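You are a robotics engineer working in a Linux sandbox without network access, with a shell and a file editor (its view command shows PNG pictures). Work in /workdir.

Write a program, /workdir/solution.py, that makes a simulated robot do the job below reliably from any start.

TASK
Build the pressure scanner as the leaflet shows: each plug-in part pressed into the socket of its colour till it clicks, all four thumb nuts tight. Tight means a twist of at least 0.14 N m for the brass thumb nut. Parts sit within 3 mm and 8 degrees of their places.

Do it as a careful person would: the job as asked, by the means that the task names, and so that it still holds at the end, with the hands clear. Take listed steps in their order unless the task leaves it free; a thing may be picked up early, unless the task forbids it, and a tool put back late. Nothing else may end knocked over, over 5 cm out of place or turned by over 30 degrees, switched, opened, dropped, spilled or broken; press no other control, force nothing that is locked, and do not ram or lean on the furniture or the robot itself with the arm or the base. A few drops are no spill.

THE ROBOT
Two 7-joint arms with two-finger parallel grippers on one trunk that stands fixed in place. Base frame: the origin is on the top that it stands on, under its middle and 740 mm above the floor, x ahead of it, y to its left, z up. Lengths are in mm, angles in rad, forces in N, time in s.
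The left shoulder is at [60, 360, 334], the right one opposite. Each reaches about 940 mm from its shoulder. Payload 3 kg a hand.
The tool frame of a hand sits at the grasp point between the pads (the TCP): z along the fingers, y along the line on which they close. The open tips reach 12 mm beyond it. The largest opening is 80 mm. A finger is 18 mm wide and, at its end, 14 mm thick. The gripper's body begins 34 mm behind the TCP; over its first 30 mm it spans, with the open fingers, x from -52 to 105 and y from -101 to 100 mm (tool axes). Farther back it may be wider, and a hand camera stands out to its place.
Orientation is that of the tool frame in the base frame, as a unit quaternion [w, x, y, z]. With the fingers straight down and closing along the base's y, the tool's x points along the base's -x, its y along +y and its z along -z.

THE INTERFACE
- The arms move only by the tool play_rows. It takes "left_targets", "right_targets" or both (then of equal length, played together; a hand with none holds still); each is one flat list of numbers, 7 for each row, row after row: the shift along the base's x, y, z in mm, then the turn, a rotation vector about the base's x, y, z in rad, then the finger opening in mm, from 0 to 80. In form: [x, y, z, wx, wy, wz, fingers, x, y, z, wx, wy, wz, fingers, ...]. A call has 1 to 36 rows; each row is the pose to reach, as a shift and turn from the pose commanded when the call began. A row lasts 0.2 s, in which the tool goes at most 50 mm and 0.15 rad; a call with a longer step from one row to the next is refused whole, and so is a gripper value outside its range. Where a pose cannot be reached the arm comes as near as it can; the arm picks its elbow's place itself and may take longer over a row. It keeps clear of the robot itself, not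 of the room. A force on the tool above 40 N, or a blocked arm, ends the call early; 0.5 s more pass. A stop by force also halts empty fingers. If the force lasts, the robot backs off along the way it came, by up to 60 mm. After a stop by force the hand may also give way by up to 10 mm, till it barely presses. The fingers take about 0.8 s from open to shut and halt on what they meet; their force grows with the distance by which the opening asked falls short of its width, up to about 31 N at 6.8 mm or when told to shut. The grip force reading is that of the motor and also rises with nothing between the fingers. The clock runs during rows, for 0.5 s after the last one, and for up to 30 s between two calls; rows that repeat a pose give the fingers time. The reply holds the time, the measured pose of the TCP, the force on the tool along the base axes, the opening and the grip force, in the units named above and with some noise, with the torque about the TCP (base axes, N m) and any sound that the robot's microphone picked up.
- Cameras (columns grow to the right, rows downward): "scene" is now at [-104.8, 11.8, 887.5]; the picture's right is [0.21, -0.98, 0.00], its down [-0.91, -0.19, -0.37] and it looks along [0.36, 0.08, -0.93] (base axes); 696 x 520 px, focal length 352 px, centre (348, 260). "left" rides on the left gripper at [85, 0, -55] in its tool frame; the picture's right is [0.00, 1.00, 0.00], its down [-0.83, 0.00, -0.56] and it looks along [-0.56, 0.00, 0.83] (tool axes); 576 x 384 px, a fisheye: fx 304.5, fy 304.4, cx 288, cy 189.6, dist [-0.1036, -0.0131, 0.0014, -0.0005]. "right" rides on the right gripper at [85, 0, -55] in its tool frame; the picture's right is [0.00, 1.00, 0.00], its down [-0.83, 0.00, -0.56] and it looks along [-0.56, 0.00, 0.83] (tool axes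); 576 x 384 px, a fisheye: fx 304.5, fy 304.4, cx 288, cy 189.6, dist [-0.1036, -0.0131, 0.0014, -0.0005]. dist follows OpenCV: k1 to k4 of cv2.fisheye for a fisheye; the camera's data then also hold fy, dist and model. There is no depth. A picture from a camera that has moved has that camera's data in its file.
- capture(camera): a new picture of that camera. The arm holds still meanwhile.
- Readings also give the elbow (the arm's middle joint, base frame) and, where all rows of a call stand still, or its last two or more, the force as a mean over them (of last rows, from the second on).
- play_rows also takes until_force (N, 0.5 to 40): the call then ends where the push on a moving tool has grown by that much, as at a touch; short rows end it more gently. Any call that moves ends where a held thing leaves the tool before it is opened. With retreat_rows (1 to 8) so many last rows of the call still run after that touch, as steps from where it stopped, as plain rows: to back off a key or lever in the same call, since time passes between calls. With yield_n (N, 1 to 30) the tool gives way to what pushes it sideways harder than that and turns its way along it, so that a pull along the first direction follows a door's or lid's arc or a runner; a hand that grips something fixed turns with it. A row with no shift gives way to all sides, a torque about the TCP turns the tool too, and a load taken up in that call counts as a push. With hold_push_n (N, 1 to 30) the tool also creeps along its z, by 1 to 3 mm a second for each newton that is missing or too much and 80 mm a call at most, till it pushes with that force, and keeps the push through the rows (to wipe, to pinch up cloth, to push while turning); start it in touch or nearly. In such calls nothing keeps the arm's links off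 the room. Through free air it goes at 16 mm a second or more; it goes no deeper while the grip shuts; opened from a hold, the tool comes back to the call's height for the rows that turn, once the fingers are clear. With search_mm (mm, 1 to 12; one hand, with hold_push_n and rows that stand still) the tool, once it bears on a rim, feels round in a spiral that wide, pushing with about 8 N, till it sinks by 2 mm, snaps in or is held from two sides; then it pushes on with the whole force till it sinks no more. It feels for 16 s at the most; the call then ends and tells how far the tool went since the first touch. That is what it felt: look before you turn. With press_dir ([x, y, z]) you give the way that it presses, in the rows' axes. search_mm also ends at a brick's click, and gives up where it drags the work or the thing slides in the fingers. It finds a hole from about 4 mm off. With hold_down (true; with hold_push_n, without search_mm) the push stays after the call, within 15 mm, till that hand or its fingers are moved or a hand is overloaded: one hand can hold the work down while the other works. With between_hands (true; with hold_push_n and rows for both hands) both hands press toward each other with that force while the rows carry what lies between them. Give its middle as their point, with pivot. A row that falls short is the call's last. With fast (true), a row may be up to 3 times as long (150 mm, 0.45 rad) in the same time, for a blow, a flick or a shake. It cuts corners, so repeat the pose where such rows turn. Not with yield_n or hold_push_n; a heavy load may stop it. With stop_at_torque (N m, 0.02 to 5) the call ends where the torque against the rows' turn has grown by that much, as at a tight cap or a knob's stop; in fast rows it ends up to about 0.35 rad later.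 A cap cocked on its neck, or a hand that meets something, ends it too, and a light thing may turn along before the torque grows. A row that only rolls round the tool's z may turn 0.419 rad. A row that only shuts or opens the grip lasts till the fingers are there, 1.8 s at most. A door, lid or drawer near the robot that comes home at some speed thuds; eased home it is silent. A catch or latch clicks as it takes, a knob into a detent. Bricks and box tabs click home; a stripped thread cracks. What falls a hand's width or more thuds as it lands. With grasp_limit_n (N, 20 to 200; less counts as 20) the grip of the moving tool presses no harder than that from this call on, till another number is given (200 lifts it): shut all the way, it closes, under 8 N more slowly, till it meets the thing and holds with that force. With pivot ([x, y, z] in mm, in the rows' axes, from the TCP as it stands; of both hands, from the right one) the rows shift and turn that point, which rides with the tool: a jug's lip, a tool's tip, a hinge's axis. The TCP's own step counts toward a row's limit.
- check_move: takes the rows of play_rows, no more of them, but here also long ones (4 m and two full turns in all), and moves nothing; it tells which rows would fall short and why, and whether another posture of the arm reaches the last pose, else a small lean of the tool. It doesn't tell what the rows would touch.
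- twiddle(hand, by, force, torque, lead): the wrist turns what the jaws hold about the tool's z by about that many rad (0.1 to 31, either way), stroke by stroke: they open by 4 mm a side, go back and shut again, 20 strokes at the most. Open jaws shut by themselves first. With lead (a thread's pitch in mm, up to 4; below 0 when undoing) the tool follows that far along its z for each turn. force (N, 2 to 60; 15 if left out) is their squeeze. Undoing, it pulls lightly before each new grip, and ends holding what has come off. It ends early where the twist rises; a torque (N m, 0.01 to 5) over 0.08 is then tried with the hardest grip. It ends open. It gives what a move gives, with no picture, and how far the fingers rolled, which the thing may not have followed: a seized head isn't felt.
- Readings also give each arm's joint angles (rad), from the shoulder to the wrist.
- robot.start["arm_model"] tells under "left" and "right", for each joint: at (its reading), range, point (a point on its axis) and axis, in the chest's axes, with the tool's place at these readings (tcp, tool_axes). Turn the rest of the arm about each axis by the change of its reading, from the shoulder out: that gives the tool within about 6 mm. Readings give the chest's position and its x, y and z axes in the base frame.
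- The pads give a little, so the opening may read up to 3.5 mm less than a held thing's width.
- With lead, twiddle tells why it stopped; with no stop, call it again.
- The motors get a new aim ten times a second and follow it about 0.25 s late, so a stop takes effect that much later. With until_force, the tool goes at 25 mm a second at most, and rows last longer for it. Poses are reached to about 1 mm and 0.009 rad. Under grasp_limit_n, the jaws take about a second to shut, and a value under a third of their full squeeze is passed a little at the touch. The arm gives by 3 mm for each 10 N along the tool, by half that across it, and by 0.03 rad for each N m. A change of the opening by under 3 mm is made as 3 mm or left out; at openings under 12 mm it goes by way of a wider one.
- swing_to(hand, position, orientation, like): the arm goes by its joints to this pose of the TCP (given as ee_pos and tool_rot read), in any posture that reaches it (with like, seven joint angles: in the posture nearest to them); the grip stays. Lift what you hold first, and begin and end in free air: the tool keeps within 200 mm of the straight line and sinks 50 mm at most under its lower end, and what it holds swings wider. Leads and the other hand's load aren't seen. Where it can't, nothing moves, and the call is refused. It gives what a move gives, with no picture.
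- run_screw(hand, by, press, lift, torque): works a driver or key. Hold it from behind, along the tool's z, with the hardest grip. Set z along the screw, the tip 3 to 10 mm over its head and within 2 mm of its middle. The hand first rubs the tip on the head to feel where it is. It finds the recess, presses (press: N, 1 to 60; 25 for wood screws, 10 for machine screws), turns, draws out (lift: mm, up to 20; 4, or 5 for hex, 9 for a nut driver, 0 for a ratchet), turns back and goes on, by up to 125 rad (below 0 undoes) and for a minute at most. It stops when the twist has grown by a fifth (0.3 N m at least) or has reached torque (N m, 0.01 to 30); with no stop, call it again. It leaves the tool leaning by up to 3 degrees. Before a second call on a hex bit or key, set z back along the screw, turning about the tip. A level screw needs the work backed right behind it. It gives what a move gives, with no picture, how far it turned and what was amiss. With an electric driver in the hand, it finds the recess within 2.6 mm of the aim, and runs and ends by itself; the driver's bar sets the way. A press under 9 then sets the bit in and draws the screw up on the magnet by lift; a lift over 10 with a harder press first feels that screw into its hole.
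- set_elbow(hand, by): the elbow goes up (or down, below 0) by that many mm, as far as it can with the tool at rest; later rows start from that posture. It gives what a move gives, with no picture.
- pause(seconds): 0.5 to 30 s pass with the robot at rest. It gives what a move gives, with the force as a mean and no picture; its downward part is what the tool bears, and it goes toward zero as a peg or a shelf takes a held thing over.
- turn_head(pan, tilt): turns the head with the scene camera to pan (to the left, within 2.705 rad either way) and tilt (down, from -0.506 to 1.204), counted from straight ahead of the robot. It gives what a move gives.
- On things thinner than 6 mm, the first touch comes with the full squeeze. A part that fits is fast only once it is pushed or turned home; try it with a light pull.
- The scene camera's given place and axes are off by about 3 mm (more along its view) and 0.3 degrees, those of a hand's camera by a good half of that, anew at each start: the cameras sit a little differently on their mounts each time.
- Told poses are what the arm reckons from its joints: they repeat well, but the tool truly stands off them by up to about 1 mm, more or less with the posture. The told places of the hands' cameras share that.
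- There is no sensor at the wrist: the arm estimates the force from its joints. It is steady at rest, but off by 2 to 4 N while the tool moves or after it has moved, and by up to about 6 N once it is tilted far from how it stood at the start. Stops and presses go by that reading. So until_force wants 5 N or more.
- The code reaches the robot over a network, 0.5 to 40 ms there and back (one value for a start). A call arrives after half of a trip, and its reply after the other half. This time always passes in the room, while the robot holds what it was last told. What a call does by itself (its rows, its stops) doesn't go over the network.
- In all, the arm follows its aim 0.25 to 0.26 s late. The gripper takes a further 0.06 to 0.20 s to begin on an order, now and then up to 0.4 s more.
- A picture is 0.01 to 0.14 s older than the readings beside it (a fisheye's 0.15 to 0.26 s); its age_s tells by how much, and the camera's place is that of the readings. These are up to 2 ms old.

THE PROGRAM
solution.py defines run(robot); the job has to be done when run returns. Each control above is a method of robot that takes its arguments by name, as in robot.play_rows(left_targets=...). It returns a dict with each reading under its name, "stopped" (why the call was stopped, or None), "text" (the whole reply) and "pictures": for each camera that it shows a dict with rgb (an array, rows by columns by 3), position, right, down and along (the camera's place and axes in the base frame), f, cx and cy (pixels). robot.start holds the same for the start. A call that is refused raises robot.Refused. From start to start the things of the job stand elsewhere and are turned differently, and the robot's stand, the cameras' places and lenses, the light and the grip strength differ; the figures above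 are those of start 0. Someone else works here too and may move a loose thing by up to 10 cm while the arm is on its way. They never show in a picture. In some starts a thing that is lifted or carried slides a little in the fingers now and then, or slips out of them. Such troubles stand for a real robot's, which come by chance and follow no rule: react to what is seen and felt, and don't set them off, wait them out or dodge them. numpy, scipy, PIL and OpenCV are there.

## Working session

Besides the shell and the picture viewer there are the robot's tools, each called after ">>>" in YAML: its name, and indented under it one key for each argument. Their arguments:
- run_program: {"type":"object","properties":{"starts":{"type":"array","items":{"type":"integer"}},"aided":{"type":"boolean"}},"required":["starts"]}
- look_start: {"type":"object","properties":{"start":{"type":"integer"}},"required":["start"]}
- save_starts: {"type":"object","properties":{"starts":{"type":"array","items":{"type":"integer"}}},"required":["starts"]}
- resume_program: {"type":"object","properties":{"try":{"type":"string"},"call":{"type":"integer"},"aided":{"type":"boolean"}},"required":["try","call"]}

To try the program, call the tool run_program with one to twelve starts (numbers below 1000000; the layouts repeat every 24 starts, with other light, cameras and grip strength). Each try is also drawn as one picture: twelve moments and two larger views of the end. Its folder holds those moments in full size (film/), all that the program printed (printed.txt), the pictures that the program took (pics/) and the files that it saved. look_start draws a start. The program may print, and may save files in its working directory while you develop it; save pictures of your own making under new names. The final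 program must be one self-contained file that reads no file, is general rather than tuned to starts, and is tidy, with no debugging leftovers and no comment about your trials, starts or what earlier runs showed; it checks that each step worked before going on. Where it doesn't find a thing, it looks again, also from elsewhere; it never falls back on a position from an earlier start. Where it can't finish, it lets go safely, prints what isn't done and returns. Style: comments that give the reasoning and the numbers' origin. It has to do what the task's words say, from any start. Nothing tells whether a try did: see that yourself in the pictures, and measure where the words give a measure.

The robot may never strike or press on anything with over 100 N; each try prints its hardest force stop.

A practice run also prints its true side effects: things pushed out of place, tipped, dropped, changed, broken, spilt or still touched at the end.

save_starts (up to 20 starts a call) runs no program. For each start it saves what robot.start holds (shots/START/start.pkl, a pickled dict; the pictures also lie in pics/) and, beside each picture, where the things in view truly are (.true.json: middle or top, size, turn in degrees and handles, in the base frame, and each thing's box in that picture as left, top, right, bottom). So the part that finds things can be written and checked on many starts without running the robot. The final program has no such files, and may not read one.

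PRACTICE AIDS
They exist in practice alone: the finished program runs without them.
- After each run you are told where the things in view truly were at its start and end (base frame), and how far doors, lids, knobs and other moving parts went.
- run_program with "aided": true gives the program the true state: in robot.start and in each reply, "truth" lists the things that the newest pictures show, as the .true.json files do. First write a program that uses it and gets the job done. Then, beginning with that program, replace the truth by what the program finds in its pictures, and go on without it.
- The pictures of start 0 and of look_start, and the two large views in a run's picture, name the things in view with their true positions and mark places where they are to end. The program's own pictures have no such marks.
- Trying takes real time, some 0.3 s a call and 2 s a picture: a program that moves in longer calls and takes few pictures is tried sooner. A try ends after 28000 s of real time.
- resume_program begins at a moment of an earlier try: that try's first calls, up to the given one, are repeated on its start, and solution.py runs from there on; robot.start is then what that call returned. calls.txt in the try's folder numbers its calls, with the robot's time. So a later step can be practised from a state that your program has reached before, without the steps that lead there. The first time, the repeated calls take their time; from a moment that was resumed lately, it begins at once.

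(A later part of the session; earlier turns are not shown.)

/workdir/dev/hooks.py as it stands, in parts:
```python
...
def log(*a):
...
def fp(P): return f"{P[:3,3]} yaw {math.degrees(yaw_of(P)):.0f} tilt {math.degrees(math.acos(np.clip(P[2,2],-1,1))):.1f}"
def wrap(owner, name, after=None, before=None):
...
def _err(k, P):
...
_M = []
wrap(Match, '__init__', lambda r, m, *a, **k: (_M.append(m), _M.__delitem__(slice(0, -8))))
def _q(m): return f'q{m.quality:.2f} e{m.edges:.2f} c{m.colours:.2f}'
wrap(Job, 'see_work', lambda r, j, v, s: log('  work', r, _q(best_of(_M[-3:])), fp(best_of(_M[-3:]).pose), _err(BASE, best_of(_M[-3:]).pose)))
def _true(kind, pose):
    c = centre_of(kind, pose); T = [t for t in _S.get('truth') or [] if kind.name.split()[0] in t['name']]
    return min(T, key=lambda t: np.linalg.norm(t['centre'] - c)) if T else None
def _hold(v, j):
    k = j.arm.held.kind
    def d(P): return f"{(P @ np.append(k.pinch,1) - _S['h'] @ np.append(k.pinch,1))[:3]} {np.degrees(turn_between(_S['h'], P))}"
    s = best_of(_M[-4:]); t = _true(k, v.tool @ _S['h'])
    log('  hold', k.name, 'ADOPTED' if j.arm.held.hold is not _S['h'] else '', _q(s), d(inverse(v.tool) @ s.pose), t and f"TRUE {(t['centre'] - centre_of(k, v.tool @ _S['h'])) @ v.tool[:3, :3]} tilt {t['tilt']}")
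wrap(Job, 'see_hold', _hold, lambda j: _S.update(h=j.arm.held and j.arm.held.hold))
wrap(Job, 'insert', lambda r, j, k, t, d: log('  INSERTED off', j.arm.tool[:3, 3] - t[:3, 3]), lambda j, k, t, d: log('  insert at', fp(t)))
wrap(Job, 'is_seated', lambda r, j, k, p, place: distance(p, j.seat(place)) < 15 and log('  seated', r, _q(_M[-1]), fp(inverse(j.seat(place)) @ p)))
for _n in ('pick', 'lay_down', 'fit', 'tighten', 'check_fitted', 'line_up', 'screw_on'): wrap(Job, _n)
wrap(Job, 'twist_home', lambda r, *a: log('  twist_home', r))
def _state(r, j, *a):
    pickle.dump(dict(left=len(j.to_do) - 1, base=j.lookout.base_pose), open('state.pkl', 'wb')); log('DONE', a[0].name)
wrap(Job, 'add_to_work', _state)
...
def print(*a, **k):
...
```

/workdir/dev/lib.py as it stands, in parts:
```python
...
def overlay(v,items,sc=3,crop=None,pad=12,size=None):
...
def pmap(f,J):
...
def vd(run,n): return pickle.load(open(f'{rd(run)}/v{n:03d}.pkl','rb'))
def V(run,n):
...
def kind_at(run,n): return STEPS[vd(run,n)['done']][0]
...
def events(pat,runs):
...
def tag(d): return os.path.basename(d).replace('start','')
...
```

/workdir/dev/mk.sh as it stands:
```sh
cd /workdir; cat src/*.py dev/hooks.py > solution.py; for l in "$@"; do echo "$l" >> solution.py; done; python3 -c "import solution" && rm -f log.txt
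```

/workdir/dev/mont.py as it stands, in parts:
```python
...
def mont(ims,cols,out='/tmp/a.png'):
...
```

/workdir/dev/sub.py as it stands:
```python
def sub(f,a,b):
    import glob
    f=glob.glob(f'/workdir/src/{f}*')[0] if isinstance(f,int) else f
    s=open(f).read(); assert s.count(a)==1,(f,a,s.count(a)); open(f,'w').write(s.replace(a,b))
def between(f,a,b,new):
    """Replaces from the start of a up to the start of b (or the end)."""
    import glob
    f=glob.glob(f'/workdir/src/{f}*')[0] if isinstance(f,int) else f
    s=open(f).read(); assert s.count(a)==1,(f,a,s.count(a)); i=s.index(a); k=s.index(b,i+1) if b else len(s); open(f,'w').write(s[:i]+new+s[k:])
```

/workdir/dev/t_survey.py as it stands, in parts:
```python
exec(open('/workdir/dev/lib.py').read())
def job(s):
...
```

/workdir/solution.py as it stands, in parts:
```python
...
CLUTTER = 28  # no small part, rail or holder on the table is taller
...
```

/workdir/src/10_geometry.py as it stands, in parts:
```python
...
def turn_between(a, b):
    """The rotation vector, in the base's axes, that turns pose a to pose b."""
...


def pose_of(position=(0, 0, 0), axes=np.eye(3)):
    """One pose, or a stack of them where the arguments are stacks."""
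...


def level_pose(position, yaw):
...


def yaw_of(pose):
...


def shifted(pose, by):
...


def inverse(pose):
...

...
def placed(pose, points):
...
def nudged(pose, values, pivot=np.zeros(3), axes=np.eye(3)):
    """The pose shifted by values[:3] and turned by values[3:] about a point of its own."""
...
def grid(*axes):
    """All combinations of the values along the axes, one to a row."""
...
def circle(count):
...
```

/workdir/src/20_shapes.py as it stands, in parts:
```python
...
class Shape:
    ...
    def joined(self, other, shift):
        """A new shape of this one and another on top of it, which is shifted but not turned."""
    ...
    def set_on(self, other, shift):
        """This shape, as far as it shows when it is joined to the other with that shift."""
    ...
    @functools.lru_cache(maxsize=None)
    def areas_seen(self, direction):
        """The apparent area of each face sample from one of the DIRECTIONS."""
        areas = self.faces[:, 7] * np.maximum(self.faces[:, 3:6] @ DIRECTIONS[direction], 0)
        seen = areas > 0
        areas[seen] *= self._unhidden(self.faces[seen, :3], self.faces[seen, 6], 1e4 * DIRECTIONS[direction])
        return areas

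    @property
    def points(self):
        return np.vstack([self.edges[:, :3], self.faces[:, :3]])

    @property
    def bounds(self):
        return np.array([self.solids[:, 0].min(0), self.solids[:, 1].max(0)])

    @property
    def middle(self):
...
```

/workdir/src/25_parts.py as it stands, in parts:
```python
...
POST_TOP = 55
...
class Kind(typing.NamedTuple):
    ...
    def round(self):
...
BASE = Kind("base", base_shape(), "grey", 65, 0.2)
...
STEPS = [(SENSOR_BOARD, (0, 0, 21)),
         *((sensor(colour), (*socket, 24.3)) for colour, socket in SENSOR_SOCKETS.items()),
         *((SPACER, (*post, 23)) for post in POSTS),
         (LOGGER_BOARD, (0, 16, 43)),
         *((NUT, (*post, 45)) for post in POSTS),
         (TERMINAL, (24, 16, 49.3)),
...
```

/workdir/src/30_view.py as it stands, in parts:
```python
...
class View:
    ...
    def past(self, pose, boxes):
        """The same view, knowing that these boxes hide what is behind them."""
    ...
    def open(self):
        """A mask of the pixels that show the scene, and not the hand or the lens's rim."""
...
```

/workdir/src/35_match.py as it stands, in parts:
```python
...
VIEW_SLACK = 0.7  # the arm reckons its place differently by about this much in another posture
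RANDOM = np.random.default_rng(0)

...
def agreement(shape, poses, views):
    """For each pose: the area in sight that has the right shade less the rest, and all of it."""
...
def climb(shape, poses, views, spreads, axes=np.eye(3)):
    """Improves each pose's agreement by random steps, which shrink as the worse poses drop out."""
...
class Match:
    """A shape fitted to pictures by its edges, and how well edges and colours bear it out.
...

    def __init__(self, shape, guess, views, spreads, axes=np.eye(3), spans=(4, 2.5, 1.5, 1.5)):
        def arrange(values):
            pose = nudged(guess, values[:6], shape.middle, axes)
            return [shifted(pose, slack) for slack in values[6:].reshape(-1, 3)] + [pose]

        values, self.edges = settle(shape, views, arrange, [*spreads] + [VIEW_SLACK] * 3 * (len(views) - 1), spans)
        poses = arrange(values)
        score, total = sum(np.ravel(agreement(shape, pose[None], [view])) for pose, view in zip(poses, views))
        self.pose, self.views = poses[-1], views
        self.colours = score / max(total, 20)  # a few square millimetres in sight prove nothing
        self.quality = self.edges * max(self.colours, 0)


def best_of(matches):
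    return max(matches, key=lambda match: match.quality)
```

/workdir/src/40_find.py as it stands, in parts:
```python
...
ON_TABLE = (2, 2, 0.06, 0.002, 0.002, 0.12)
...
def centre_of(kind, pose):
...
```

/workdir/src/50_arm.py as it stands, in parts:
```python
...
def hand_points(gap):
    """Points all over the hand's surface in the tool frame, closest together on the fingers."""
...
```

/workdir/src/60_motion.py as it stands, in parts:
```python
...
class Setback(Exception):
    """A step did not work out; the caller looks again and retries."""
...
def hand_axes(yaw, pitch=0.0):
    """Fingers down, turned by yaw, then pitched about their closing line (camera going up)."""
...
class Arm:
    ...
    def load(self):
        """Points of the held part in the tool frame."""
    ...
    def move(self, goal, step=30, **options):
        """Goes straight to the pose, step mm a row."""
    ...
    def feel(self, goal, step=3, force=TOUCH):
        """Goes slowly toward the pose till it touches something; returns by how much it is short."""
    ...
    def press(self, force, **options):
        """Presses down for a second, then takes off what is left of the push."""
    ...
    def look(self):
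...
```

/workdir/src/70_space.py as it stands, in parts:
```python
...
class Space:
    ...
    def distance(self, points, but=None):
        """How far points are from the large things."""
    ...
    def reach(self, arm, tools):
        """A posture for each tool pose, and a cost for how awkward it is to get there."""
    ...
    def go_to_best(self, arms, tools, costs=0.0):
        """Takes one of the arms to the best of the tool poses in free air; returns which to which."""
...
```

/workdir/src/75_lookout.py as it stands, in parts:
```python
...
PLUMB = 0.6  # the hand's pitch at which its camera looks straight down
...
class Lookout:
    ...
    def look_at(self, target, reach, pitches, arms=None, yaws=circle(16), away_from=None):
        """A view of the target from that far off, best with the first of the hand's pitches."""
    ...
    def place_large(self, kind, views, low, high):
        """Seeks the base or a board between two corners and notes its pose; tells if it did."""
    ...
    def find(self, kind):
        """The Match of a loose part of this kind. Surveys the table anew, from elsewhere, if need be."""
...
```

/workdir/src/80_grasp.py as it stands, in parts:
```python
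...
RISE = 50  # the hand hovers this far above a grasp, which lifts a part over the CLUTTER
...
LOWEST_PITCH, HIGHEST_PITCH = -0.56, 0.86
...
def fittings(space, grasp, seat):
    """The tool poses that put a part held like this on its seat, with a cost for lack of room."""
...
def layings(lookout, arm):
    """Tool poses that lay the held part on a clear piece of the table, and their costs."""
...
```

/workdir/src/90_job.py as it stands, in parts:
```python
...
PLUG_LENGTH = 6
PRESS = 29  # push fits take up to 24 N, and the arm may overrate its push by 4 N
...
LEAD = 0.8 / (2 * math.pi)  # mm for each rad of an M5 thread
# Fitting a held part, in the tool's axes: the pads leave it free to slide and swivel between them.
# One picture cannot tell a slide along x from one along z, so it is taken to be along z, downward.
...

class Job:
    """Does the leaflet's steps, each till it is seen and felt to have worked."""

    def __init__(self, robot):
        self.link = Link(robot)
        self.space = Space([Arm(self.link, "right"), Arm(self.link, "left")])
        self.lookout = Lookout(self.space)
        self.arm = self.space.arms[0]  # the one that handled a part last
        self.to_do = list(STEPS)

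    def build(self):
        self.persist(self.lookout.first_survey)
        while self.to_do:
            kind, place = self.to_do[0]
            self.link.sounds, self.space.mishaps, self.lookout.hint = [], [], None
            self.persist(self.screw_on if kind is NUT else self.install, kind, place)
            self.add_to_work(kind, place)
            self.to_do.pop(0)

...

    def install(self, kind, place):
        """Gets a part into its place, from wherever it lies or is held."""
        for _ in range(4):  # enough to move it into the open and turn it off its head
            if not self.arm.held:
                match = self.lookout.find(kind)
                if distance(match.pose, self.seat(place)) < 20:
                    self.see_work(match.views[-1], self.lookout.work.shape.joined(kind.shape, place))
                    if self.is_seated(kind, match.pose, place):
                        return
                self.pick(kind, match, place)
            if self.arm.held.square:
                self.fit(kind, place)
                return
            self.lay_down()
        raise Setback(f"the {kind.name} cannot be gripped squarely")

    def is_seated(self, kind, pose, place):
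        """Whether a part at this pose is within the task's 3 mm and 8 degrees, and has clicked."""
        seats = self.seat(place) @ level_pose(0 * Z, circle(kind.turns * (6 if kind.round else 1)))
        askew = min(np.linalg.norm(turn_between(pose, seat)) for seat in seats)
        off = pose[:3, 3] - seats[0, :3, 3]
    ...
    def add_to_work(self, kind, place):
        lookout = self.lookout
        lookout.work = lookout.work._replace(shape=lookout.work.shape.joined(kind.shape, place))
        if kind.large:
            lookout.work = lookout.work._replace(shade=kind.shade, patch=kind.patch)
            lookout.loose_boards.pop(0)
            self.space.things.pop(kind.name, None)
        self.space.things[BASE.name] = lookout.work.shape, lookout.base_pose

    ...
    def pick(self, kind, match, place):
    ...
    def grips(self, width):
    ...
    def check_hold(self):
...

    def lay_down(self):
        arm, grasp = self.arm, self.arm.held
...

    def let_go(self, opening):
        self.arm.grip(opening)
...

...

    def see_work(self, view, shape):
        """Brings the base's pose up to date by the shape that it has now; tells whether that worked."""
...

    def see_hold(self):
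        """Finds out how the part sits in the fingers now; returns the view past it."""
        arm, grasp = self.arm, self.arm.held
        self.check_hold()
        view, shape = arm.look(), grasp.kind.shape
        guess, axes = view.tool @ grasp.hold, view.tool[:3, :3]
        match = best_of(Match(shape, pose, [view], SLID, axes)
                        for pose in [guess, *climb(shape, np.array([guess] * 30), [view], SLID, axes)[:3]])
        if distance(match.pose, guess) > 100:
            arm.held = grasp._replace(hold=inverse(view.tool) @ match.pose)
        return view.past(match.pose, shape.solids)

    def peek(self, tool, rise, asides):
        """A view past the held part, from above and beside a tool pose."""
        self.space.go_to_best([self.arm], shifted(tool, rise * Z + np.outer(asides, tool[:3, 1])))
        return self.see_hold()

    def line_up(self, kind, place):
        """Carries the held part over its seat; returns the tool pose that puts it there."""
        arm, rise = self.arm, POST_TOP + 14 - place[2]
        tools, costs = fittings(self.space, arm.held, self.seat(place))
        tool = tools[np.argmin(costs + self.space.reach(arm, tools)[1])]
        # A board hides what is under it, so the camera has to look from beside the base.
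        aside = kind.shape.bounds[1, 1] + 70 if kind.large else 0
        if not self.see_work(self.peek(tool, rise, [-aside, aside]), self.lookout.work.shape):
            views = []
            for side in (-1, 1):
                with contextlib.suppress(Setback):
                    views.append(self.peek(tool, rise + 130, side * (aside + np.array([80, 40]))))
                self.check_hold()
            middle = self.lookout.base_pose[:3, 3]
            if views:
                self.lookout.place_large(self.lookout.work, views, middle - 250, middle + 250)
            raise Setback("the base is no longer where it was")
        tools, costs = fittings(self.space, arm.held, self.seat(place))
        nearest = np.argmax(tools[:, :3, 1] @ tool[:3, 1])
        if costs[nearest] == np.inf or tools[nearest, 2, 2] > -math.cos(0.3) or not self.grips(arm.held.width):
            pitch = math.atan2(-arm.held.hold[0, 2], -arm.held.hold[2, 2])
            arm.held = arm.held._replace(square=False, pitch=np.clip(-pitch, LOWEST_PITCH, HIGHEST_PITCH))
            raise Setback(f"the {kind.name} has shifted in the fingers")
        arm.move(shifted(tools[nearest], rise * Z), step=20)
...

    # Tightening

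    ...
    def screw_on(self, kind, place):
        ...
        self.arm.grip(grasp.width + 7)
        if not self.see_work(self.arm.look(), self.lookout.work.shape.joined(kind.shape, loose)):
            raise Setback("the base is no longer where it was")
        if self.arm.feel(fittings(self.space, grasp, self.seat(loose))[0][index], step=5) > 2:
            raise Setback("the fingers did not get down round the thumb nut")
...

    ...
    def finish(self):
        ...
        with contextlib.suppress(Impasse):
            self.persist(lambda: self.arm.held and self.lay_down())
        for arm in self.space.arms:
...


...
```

```bash
cd /workdir && cat > /tmp/e.py <<'E'
exec(open('/workdir/dev/sub.py').read())
sub(35,"""        self.quality = self.edges * max(self.colours, 0)
""","""        self.quality = self.edges * max(self.colours, 0)
        # Where the thing is known to be about there, colours count less: glare and shade spoil them.
        self.fit = self.edges * (1 + self.colours) / 2
""")
between(90,"# Fitting a held part","class Job",'''# How far a held part may be off in the tool's axes: as it was gripped, and if it has slid down or
# swivelled between the pads since.
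GRIPPED = (0.5, 0.3, 0.2, 0.02, 0.02, 0.02)
SLID = (0.2, 0.3, 3, 0.02, 0.15, 0.02)
SEATED = (0.5, 0.5, 2, 0.03, 0.03, 0.03)


''')
sub(90,"""        self.to_do = list(STEPS)
""","""        self.to_do = list(STEPS)
        self.set_down = False  # whether this step's part was let go in its place
        self.misses = 0  # how often it did not go in
""")
sub(90,"""[], [], None
""","""[], [], None
            self.set_down, self.misses = False, 0
""")
between(90,"    def install(","    @property\n    def clicked",'''    def install(self, kind, place):
        """Gets a part into its place, from wherever it lies or is held."""
        eye = None
        for _ in range(2 * self.set_down):  # it may be there after all
            view = self.lookout.look_at(centre_of(kind, self.seat(place)), 170, [0, 0.3, PLUMB], away_from=eye)
            self.see_work(view)
            if self.shows_fitted(view, kind, place):
                return
            eye = view.eye
        self.set_down = False
        for _ in range(4):  # enough to move it into the open and turn it off its head
            if not self.arm.held:
                self.pick(kind, self.lookout.find(kind), place)
            if self.arm.held.square:
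                self.fit(kind, place)
                return
            self.lay_down()
        raise Setback(f"the {kind.name} cannot be gripped squarely")

''')
between(90,"    def lay_down(","    def let_go",'''    def lay_down(self, anyhow=False):
        arm = self.arm
        tools, costs = layings(self.lookout, arm)
        tool = tools[self.space.go_to_best([arm], shifted(tools, RISE * Z), costs)[1]]
        self.see_hold()
        grasp = arm.held
        arm.move(shifted(tool, (CLUTTER + 2) * Z))
        arm.feel(shifted(tool, -8 * Z), step=2)
        lowest = placed(arm.tool, np.vstack([hand_points(arm.gap), arm.load]))[:, 2].min()
        if lowest > 5.5 and not anyhow:  # the lowest rail is 6 high
            self.space.mishaps.append((arm, shifted(tool, RISE * Z)))
            raise Setback(f"something lies where the {grasp.kind.name} was to be laid")
        arm.move(shifted(arm.tool, 0.3 * Z))
        self.lookout.hint = centre_of(grasp.kind, arm.tool @ grasp.hold)
        self.let_go(grasp.width + 12)
        arm.move(shifted(arm.aim, RISE * Z), step=15)

''')
between(90,"    def see_work(","    # Tightening",'''    def see_hold(self):
        """Takes a view past the held part, if any, and notes how that sits in the fingers now."""
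        self.check_hold()
        view, grasp = self.arm.look(), self.arm.held
        if not grasp:
            return view
        shape, guess, axes = grasp.kind.shape, view.tool @ grasp.hold, view.tool[:3, :3]
        stayed = Match(shape, guess, [view], GRIPPED, axes)
        guesses = [*shifted(guess, np.outer([0, 3, 6], axes[:, 2])),
                   *climb(shape, np.array([guess] * 30), [view], SLID, axes)[:3]]
        slid = max((Match(shape, pose, [view], SLID, axes) for pose in guesses), key=lambda match: match.fit)
        if slid.fit > 1.3 * stayed.fit + 0.03:
            hold = inverse(view.tool) @ slid.pose
            pitch = np.clip(grasp.pitch - turn_between(grasp.hold, hold)[1], LOWEST_PITCH, HIGHEST_PITCH)
            self.arm.held = grasp._replace(hold=hold, pitch=pitch)
            raise Setback(f"the {grasp.kind.name} has shifted in the fingers")
        return view.past(guess, shape.solids)

    def see_work(self, view):
        """Brings the base's pose up to date. If it has been moved, seeks it from high up and either side."""
        work, guess = self.lookout.work, self.lookout.base_pose
        guesses = [guess, *climb(work.shape, np.array([guess] * 10), [view], (3, 3, 0, 0, 0, 0.04))[:2]]
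        match = max((Match(work.shape, pose, [view], ON_TABLE, spans=(6, 4, 2.5, 1.5, 1.5)) for pose in guesses),
                    key=lambda match: match.fit)
        if match.edges > 0.3 and match.colours > 0:  # chance gives 0.2 of the edges at most
            self.space.things[BASE.name] = work.shape, level_pose(match.pose[:3, 3] * [1, 1, 0], yaw_of(match.pose))
            return
        middle, axes, views = guess[:3, 3], hand_axes(circle(16)), []
        for side in (-1, 1):
            tools = pose_of(middle + 200 * Z + side * (self.aside + 70) * axes[..., 1], axes)
            with contextlib.suppress(Setback):
                self.space.go_to_best([self.arm], tools)
                views.append(self.see_hold())
        if views:
            self.lookout.place_large(work, views, middle - 250, middle + 250)
        raise Setback("the base is no longer where it was")

    @property
    def aside(self):
        """A held board hides what is under it, so the camera has to look from this far beside."""
        return np.abs(self.arm.load[:, 1]).max() + 70 if self.arm.held and self.arm.held.kind.large else 0

    def line_up(self, kind, place):
        """Carries the held part over its seat; returns the tool pose that puts it there."""
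        arm = self.arm
        rise = (POST_TOP + 14 + 20 * kind.large - place[2]) * Z  # a board's end dips if it swivels
        tools, costs = fittings(self.space, arm.held, self.seat(place))
        tool = tools[np.argmin(costs + self.space.reach(arm, tools)[1])]
        self.space.go_to_best([arm], shifted(tool, rise + np.outer([-self.aside, self.aside], tool[:3, 1])))
        self.see_work(self.see_hold())
        tools, costs = fittings(self.space, arm.held, self.seat(place))
        nearest = np.argmax(tools[:, :3, 1] @ tool[:3, 1])
        if costs[nearest] == np.inf or tools[nearest, 2, 2] > -math.cos(0.3) or not self.grips(arm.held.width):
            arm.held = arm.held._replace(square=False)
            raise Setback(f"the {kind.name} cannot be fitted as it is held")
        arm.move(shifted(tools[nearest], rise), step=20)
        if kind.large:
            self.see_hold()
        return tools[nearest]

    def fit(self, kind, place):
        arm = self.arm
        self.insert(kind, self.line_up(kind, place), PLUG_LENGTH if kind.plug else POST_TOP - place[2])
        self.set_down, self.lookout.hint = True, centre_of(kind, arm.tool @ arm.held.hold)
        self.let_go(arm.held.width + 4.5)  # wider, the fingers would catch on the neighbours
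        self.check_fitted(kind, place)

    def insert(self, kind, tool, depth):
        """Lowers the held part that deep over its posts or into its socket, where it must click."""
        arm, self.link.sounds = self.arm, []

        def is_down():
            return self.clicked or arm.tool[2, 3] - tool[2, 3] < 3.2

        arm.move(shifted(tool, (depth + 7) * Z), step=12)
        arm.feel(shifted(tool, -2.5 * Z), step=2, force=12 if kind.plug else 8)  # enough to slide in on a chamfer
        if not is_down():  # it bears on a rim
            arm.press(PRESS if kind.plug else 8, search_mm=4)
        if kind.plug and is_down():
            arm.press(PRESS)
        self.check_hold()
        if not (self.clicked if kind.plug else is_down()):
            self.misses += 1
            arm.held = arm.held._replace(square=self.misses % 2 == 1)  # after two misses, grip it anew
            raise Setback(f"the {kind.name} did not go home")
        arm.move(shifted(arm.tool, 0.3 * Z))

    def check_fitted(self, kind, place):
        """Draws the hand up off a part and makes sure that it stays in its place."""
        self.arm.move(shifted(self.arm.aim, 40 * Z), step=15)
        view = self.arm.look()
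        if not self.shows_fitted(view, kind, place):
            raise Setback(f"the {kind.name} is not seen in its place")

    def shows_fitted(self, view, kind, place):
        """Whether the view shows the part within the task's 3 mm and 8 degrees of its place."""
        seat, shape = self.seat(place), kind.shape.set_on(self.lookout.work.shape, place)
        match = Match(shape, seat, [view], SEATED, spans=(8, 4, 2.5, 1.5))
        return match.fit > 0.22 and distance(match.pose, seat) < 3 and np.linalg.norm(turn_between(match.pose, seat)) < math.radians(8)

''')
sub(90,"""        if not self.see_work(self.arm.look(), self.lookout.work.shape.joined(kind.shape, loose)):
            raise Setback("the base is no longer where it was")
""","""        self.see_work(self.arm.look())
""")
sub(90,"self.lay_down())","self.lay_down(anyhow=True))")
sub(90,"shade=kind.shade, patch=kind.patch)","shade=kind.shade, patch=kind.patch, least=0.13)")
h='/workdir/dev/hooks.py'
between(h,"def _q(m)","def _true",'''def _q(m): return f'f{m.fit:.2f} e{m.edges:.2f} c{m.colours:.2f}'
def _best(ms): return max(ms, key=lambda m: m.fit)
def _matched(r, m, shape, guess, views, spreads, *a, **k):
    import sys; f = sys._getframe(2); fn = f.f_code.co_qualname
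    if fn == 'Job.see_hold': _M.clear()
    _M.append(m); j = _S['job']
    if fn.startswith('Job.see_hold') and len(_M) == 7: _hold(views[0], j)
    if fn.startswith('Job.see_work') and len(_M) == 3: b = _best(_M); log('  work', _q(b), fp(b.pose), _err(BASE, b.pose))
    if fn == 'Job.shows_fitted': log('  seated', _q(m), fp(inverse(guess) @ m.pose))
    del _M[:-8]
wrap(Match, '__init__', _matched)
wrap(Job, 'see_work', before=lambda *a: _M.clear())
''')
sub(h,"wrap(Match, '__init__', lambda r, m, *a, **k: (_M.append(m), _M.__delitem__(slice(0, -8))))\n","")
between(h,"def _hold(","wrap(Job, 'insert'",'''def _hold(v, j):
    k, h = j.arm.held.kind, j.arm.held.hold
    def d(m): P = inverse(v.tool) @ m.pose; return f"{_q(m)} {(P @ np.append(k.pinch,1) - h @ np.append(k.pinch,1))[:3]} {np.degrees(turn_between(h, P))[1]:.0f}"
    t = _true(k, v.tool @ h)
    log('  hold', d(_M[0]), '| slid', d(_best(_M[1:])), t and f"TRUE {(t['centre'] - centre_of(k, v.tool @ h)) @ v.tool[:3, :3]} tilt {t['tilt']}")
wrap(Job, 'see_hold')
def _grips(r, j, w):
    import sys
    if sys._getframe(2).f_code.co_name == 'pick' and EXTRA: j.arm.look()
EXTRA = 1
wrap(Job, 'grips', _grips)
''')
between(h,"wrap(Job, 'is_seated'","for _n in","")
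E
python3 /tmp/e.py && python3 --version && cat > dev/t_hold.py <<'E'
exec(open('/workdir/dev/lib.py').read())
def one(e):
    d,n,l=e; D=vd(d,n); v=V(d,n); k=kind_at(d,n); h=D['hold']
    if h is None: return
    shape,guess,axes=k.shape,v.tool@h,v.tool[:3,:3]
    st=Match(shape,guess,[v],GRIPPED,axes)
    gs=[*shifted(guess,np.outer([0,3,6],axes[:,2])),*climb(shape,np.array([guess]*30),[v],SLID,axes)[:3]]
    sl=max((Match(shape,p,[v],SLID,axes) for p in gs),key=lambda m:m.fit)
    def dd(m): P=inverse(v.tool)@m.pose; return f"f{m.fit:.2f} e{m.edges:.2f} c{m.colours:.2f} {(P@np.append(k.pinch,1)-h@np.append(k.pinch,1))[:3].round(1)} {np.degrees(turn_between(h,P))[1]:.0f}"
    if sl.fit>1.15*st.fit or st.fit<.25: print(tag(d),n,k.name,dd(st),'|',dd(sl),'ADOPT'*int(sl.fit>1.3*st.fit+.03),l[l.find('TRUE'):],flush=True)
E=events(r' hold ',sys.argv[1:]); print(len(E)); pmap(one,E)
E
python3 dev/t_hold.py 027
```

```text
Python 3.13.15
64
027_13 30 yellow sensor f0.46 e0.52 c0.74 [-0.1 -0.   0. ] -2 | f0.54 e0.64 c0.68 [ 0.1 -0.1 -0.4] -4  TRUE [ 0.6  0.3 -0.6] tilt 1
027_19 25 blue sensor f0.46 e0.55 c0.70 [ 0.8 -0.   0.2] -1 | f0.55 e0.61 c0.78 [-0.5 -0.1  1.8] 1  TRUE [1.6 0.1 0.6] tilt 0
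027_19 34 yellow sensor f0.40 e0.46 c0.76 [-0.7 -0.1 -0.1] -1 | f0.54 e0.63 c0.70 [ 0.  -0.1 -1.1] -4  TRUE [-1.1 -0.3  0.3] tilt 0
027_2 15 sensor board f0.11 e0.17 c0.27 [ 0.3 -0.2  0.1] 0 | f0.21 e0.26 c0.63 [-0.1 -0.2  4.7] 12 ADOPT TRUE [-0.3  1.   1.6] tilt 14
027_2 16 sensor board f0.09 e0.14 c0.20 [-0.2  0.2  0. ] 1 | f0.21 e0.26 c0.59 [-1.  -0.2  4.5] 14 ADOPT TRUE [0.2 0.5 1.7] tilt 16
027_2 17 sensor board f0.09 e0.15 c0.20 [-0.2 -0.  -0. ] 0 | f0.19 e0.24 c0.59 [-0.6 -0.4  5.4] 14 ADOPT TRUE [-0.3  0.5  2.3] tilt 16
027_2 18 sensor board f0.08 e0.14 c0.16 [-0.2 -0.1 -0.1] -0 | f0.20 e0.25 c0.58 [-0.3 -0.1  5.2] 14 ADOPT TRUE [-0.   1.1  1.7] tilt 16
027_2 19 sensor board f0.08 e0.14 c0.20 [-0.1 -0.  -0. ] 0 | f0.21 e0.26 c0.60 [-1.1 -0.1  4.6] 14 ADOPT TRUE [-0.1  1.2  1.9] tilt 16
027_2 20 sensor board f0.08 e0.14 c0.20 [-0.1 -0.   0. ] -0 | f0.20 e0.25 c0.66 [-0.6  0.4  7. ] 15 ADOPT TRUE [0.6 0.2 2.3] tilt 16
027_2 21 sensor board f0.08 e0.14 c0.17 [ 0.  -0.2  0.1] -0 | f0.20 e0.26 c0.54 [-0.3 -0.4  4.1] 14 ADOPT TRUE [0.1 0.8 2.6] tilt 16
027_5 40 red sensor f0.24 e0.35 c0.37 [ 0.1 -0.   0. ] -0 | f0.31 e0.43 c0.43 [-0.6 -0.2  1.3] 3  TRUE [ 0.7 -0.   0.2] tilt 0
```

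```bash
cd /workdir && cat > /tmp/t.py <<'E'
exec(open('/workdir/dev/lib.py').read())
d='027_2'; ims=[]
for n in (15,18):
    D=vd(d,n); v=V(d,n); k=kind_at(d,n); h=D['hold']; shape,guess,axes=k.shape,v.tool@h,v.tool[:3,:3]
    def dd(m): P=inverse(v.tool)@m.pose; return f"f{m.fit:.2f} e{m.edges:.2f} c{m.colours:.2f} {(P@np.append(k.pinch,1)-h@np.append(k.pinch,1))[:3].round(1)} {np.degrees(turn_between(h,P)).round(1)}"
    gs=nudged(guess,grid([-3,0,3],[0],[0,2,4],[0],[.2,.25,.3],[0]),np.array(k.pinch),axes)
    ms=sorted((Match(shape,p,[v],(2,.3,3,.02,.15,.02),axes,spans=(8,4,2.5,1.5,1.5)) for p in gs),key=lambda m:-m.fit)
    print(n,D['gap'],h[:3,3]); [print(dd(m)) for m in ms[:3]]
    ims.append(overlay(v,[(shape,ms[0].pose)],sc=1.2))
mont(ims,2)
E
python3 /tmp/t.py; cat > dev/t_seat.py <<'E'
exec(open('/workdir/dev/lib.py').read())
@functools.lru_cache(None)
def work(n):
    return BASE.shape if n==0 else work(n-1).joined(STEPS[n-1][0].shape,STEPS[n-1][1])
def one(e):
    d,n,l=e; D=vd(d,n); v=V(d,n); i=D['done']; B=D['things']['base']; out=[]
    for s in range(i,min(i+4,len(STEPS))):
        k,p=STEPS[s]
        if s>i and (STEPS[i][0].large or (s>9)!=(i>9)): break
        seat=B@pose_of(p); m=Match(k.shape.set_on(work(i),p),seat,[v],SEATED,spans=(8,4,2.5,1.5))
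        out.append((s==i,k.name,round(m.fit,2),round(m.edges,2),round(m.colours,2),round(distance(m.pose,seat),1),round(np.degrees(np.linalg.norm(turn_between(m.pose,seat)))),tag(d),n))
    return out
R=sorted(sum(pmap(one,events(r' seated |!! check_fitted',sys.argv[1:])),[]))
import itertools
for (t,k),g in itertools.groupby(R,lambda r:r[:2]):
    g=list(g); print(t,k,len(g),[tuple(float(x) if not isinstance(x,str) else x for x in r[2:]) for r in (g[:2] if t else g[-2:])],'maxoff',max(r[5] for r in g),max(r[6] for r in g))
E
python3 dev/t_seat.py 027
```

```text
15 13.3 [ 0.24  4.   15.67]
f0.51 e0.61 c0.69 [-0.6 -0.1  1.7] [ 2.6 14.  -0. ]
f0.51 e0.61 c0.69 [-0.6 -0.1  1.7] [ 2.6 14.  -0. ]
f0.51 e0.60 c0.69 [-0.6 -0.1  1.7] [ 2.6 14.  -0. ]
18 13.3 [ 0.24  4.   15.67]
f0.50 e0.60 c0.67 [-0.8 -0.1  2. ] [ 2.3 16.1 -0.2]
f0.45 e0.55 c0.65 [-0.9 -0.1  1.6] [ 2.5 15.6 -0.1]
f0.41 e0.49 c0.68 [-1.  -0.   2.4] [ 1.9 15.8  0. ]
False blue sensor 4 [(0.17, 0.3, 0.1, 2.4, 1.0, '027_13', 20.0), (0.2, 0.31, 0.28, 2.6, 1.0, '027_19', 20.0)] maxoff 2.6 2
False red sensor 11 [(0.34, 0.47, 0.46, 1.8, 1.0, '027_13', 26.0), (0.69, 0.84, 0.66, 1.2, 1.0, '027_19', 20.0)] maxoff 1.8 2
False spacer 31 [(0.26, 0.52, 0.0, 1.3, 0.0, '027_1', 22.0), (0.3, 0.3, 0.96, 1.6, 1.0, '027_5', 43.0)] maxoff 2.2 3
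False yellow sensor 8 [(0.35, 0.47, 0.49, 1.2, 2.0, '027_19', 20.0), (0.37, 0.48, 0.55, 1.4, 3.0, '027_5', 23.0)] maxoff 1.4 3
True blue sensor 4 [(0.4, 0.46, 0.75, 0.5, 3.0, '027_5', 29.0), (0.44, 0.48, 0.82, 0.5, 0.0, '027_1', 22.0)] maxoff 0.5 3
True red sensor 5 [(0.29, 0.52, 0.11, 1.2, 2.0, '027_5', 41.0), (0.3, 0.48, 0.23, 0.8, 1.0, '027_5', 43.0)] maxoff 1.2 2
True sensor board 5 [(0.49, 0.61, 0.6, 1.3, 0.0, '027_6', 12.0), (0.51, 0.61, 0.66, 0.9, 0.0, '027_13', 12.0)] maxoff 1.6 1
True spacer 2 [(0.52, 0.52, 0.99, 0.8, 0.0, '027_13', 43.0), (0.58, 0.58, 1.0, 1.2, 0.0, '027_5', 51.0)] maxoff 1.2 0
True white sensor 4 [(0.46, 0.47, 0.93, 2.2, 2.0, '027_19', 20.0), (0.58, 0.62, 0.88, 0.3, 1.0, '027_1', 17.0)] maxoff 2.2 2
True yellow sensor 3 [(0.49, 0.53, 0.83, 0.4, 1.0, '027_19', 35.0), (0.54, 0.6, 0.81, 0.8, 0.0, '027_5', 35.0)] maxoff 0.8 1
```

View /tmp/a.png

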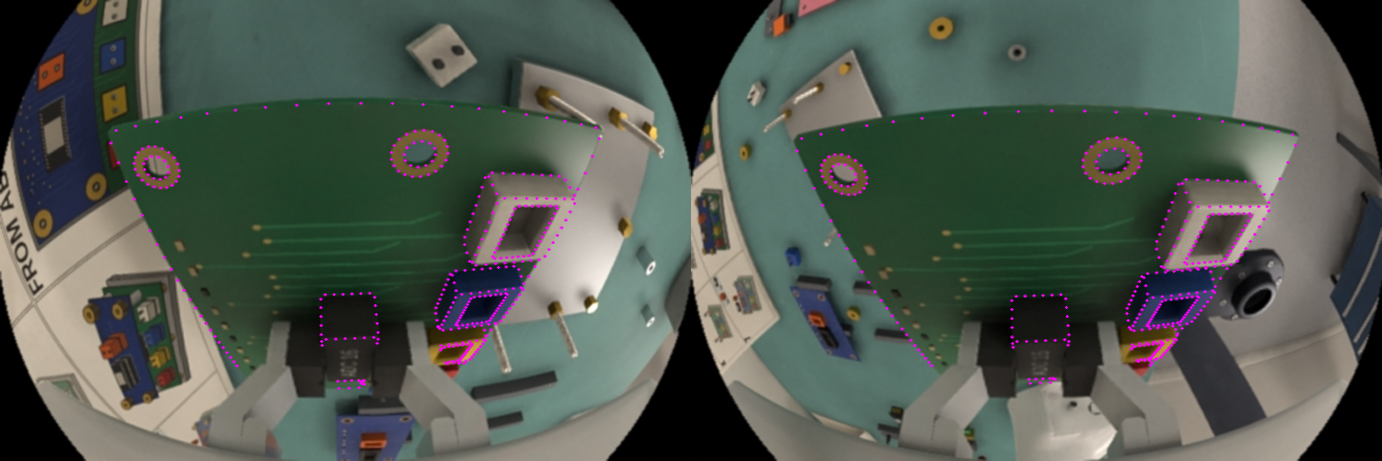

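```bash
cd /workdir && cat > /tmp/e.py <<'E'
exec(open('/workdir/dev/sub.py').read())
between(90,"        guesses = [*shifted(guess, np.outer([0, 3, 6]","        if slid.fit >",'''        slides = grid([0], [0], [0, 3, 6], [0], np.arange(-5, 6) / 10, [0])
        poses = nudged(guess, slides, np.array(grasp.kind.pinch), axes)
        likeliest = poses[np.argsort(-agreement(shape, poses, [view])[0])[:3]]
        slid = closest_of(Match(shape, pose, [view], SLID, axes, WIDE) for pose in [*poses[slides[:, 4] == 0], *likeliest])
''')
sub(90,"SLID = (0.2, 0.3, 3, 0.02, 0.15, 0.02)","SLID = (0.4, 0.3, 3, 0.03, 0.15, 0.02)")
between(90,"        match = max((Match(work.shape","        if match.edges > 0.3","        match = closest_of(Match(work.shape, pose, [view], ON_TABLE, spans=WIDE) for pose in guesses)\n")
s=open('src/90_job.py').read().replace("spans=(8, 4, 2.5, 1.5)","spans=WIDE"); open('src/90_job.py','w').write(s)
sub(90,"        return match.fit > 0.22 and distance(match.pose, seat) < 3 and np.linalg.norm(turn_between(match.pose, seat)) < math.radians(8)",
"""        askew = math.degrees(np.linalg.norm(turn_between(match.pose, seat)))
        # An empty post scores up to 0.3. A plug has been heard to click, so less will do for it.
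        return match.fit > (0.2 if kind.plug else 0.33) and distance(match.pose, seat) < 3 and askew < 8""")
sub(35,"RANDOM =","NARROW, WIDE = (4, 2.5, 1.5, 1.5), (7, 4, 2.5, 1.5, 1.5)  # pixels searched, round by round\nRANDOM =")
sub(35,"spans=(4, 2.5, 1.5, 1.5)):","spans=NARROW):")
open('src/35_match.py','a').write('''

def closest_of(matches):
    return max(matches, key=lambda match: match.fit)
''')
E
python3 /tmp/e.py && sh dev/mk.sh "ATTEMPTS=5"
```

```text
(no output)
```

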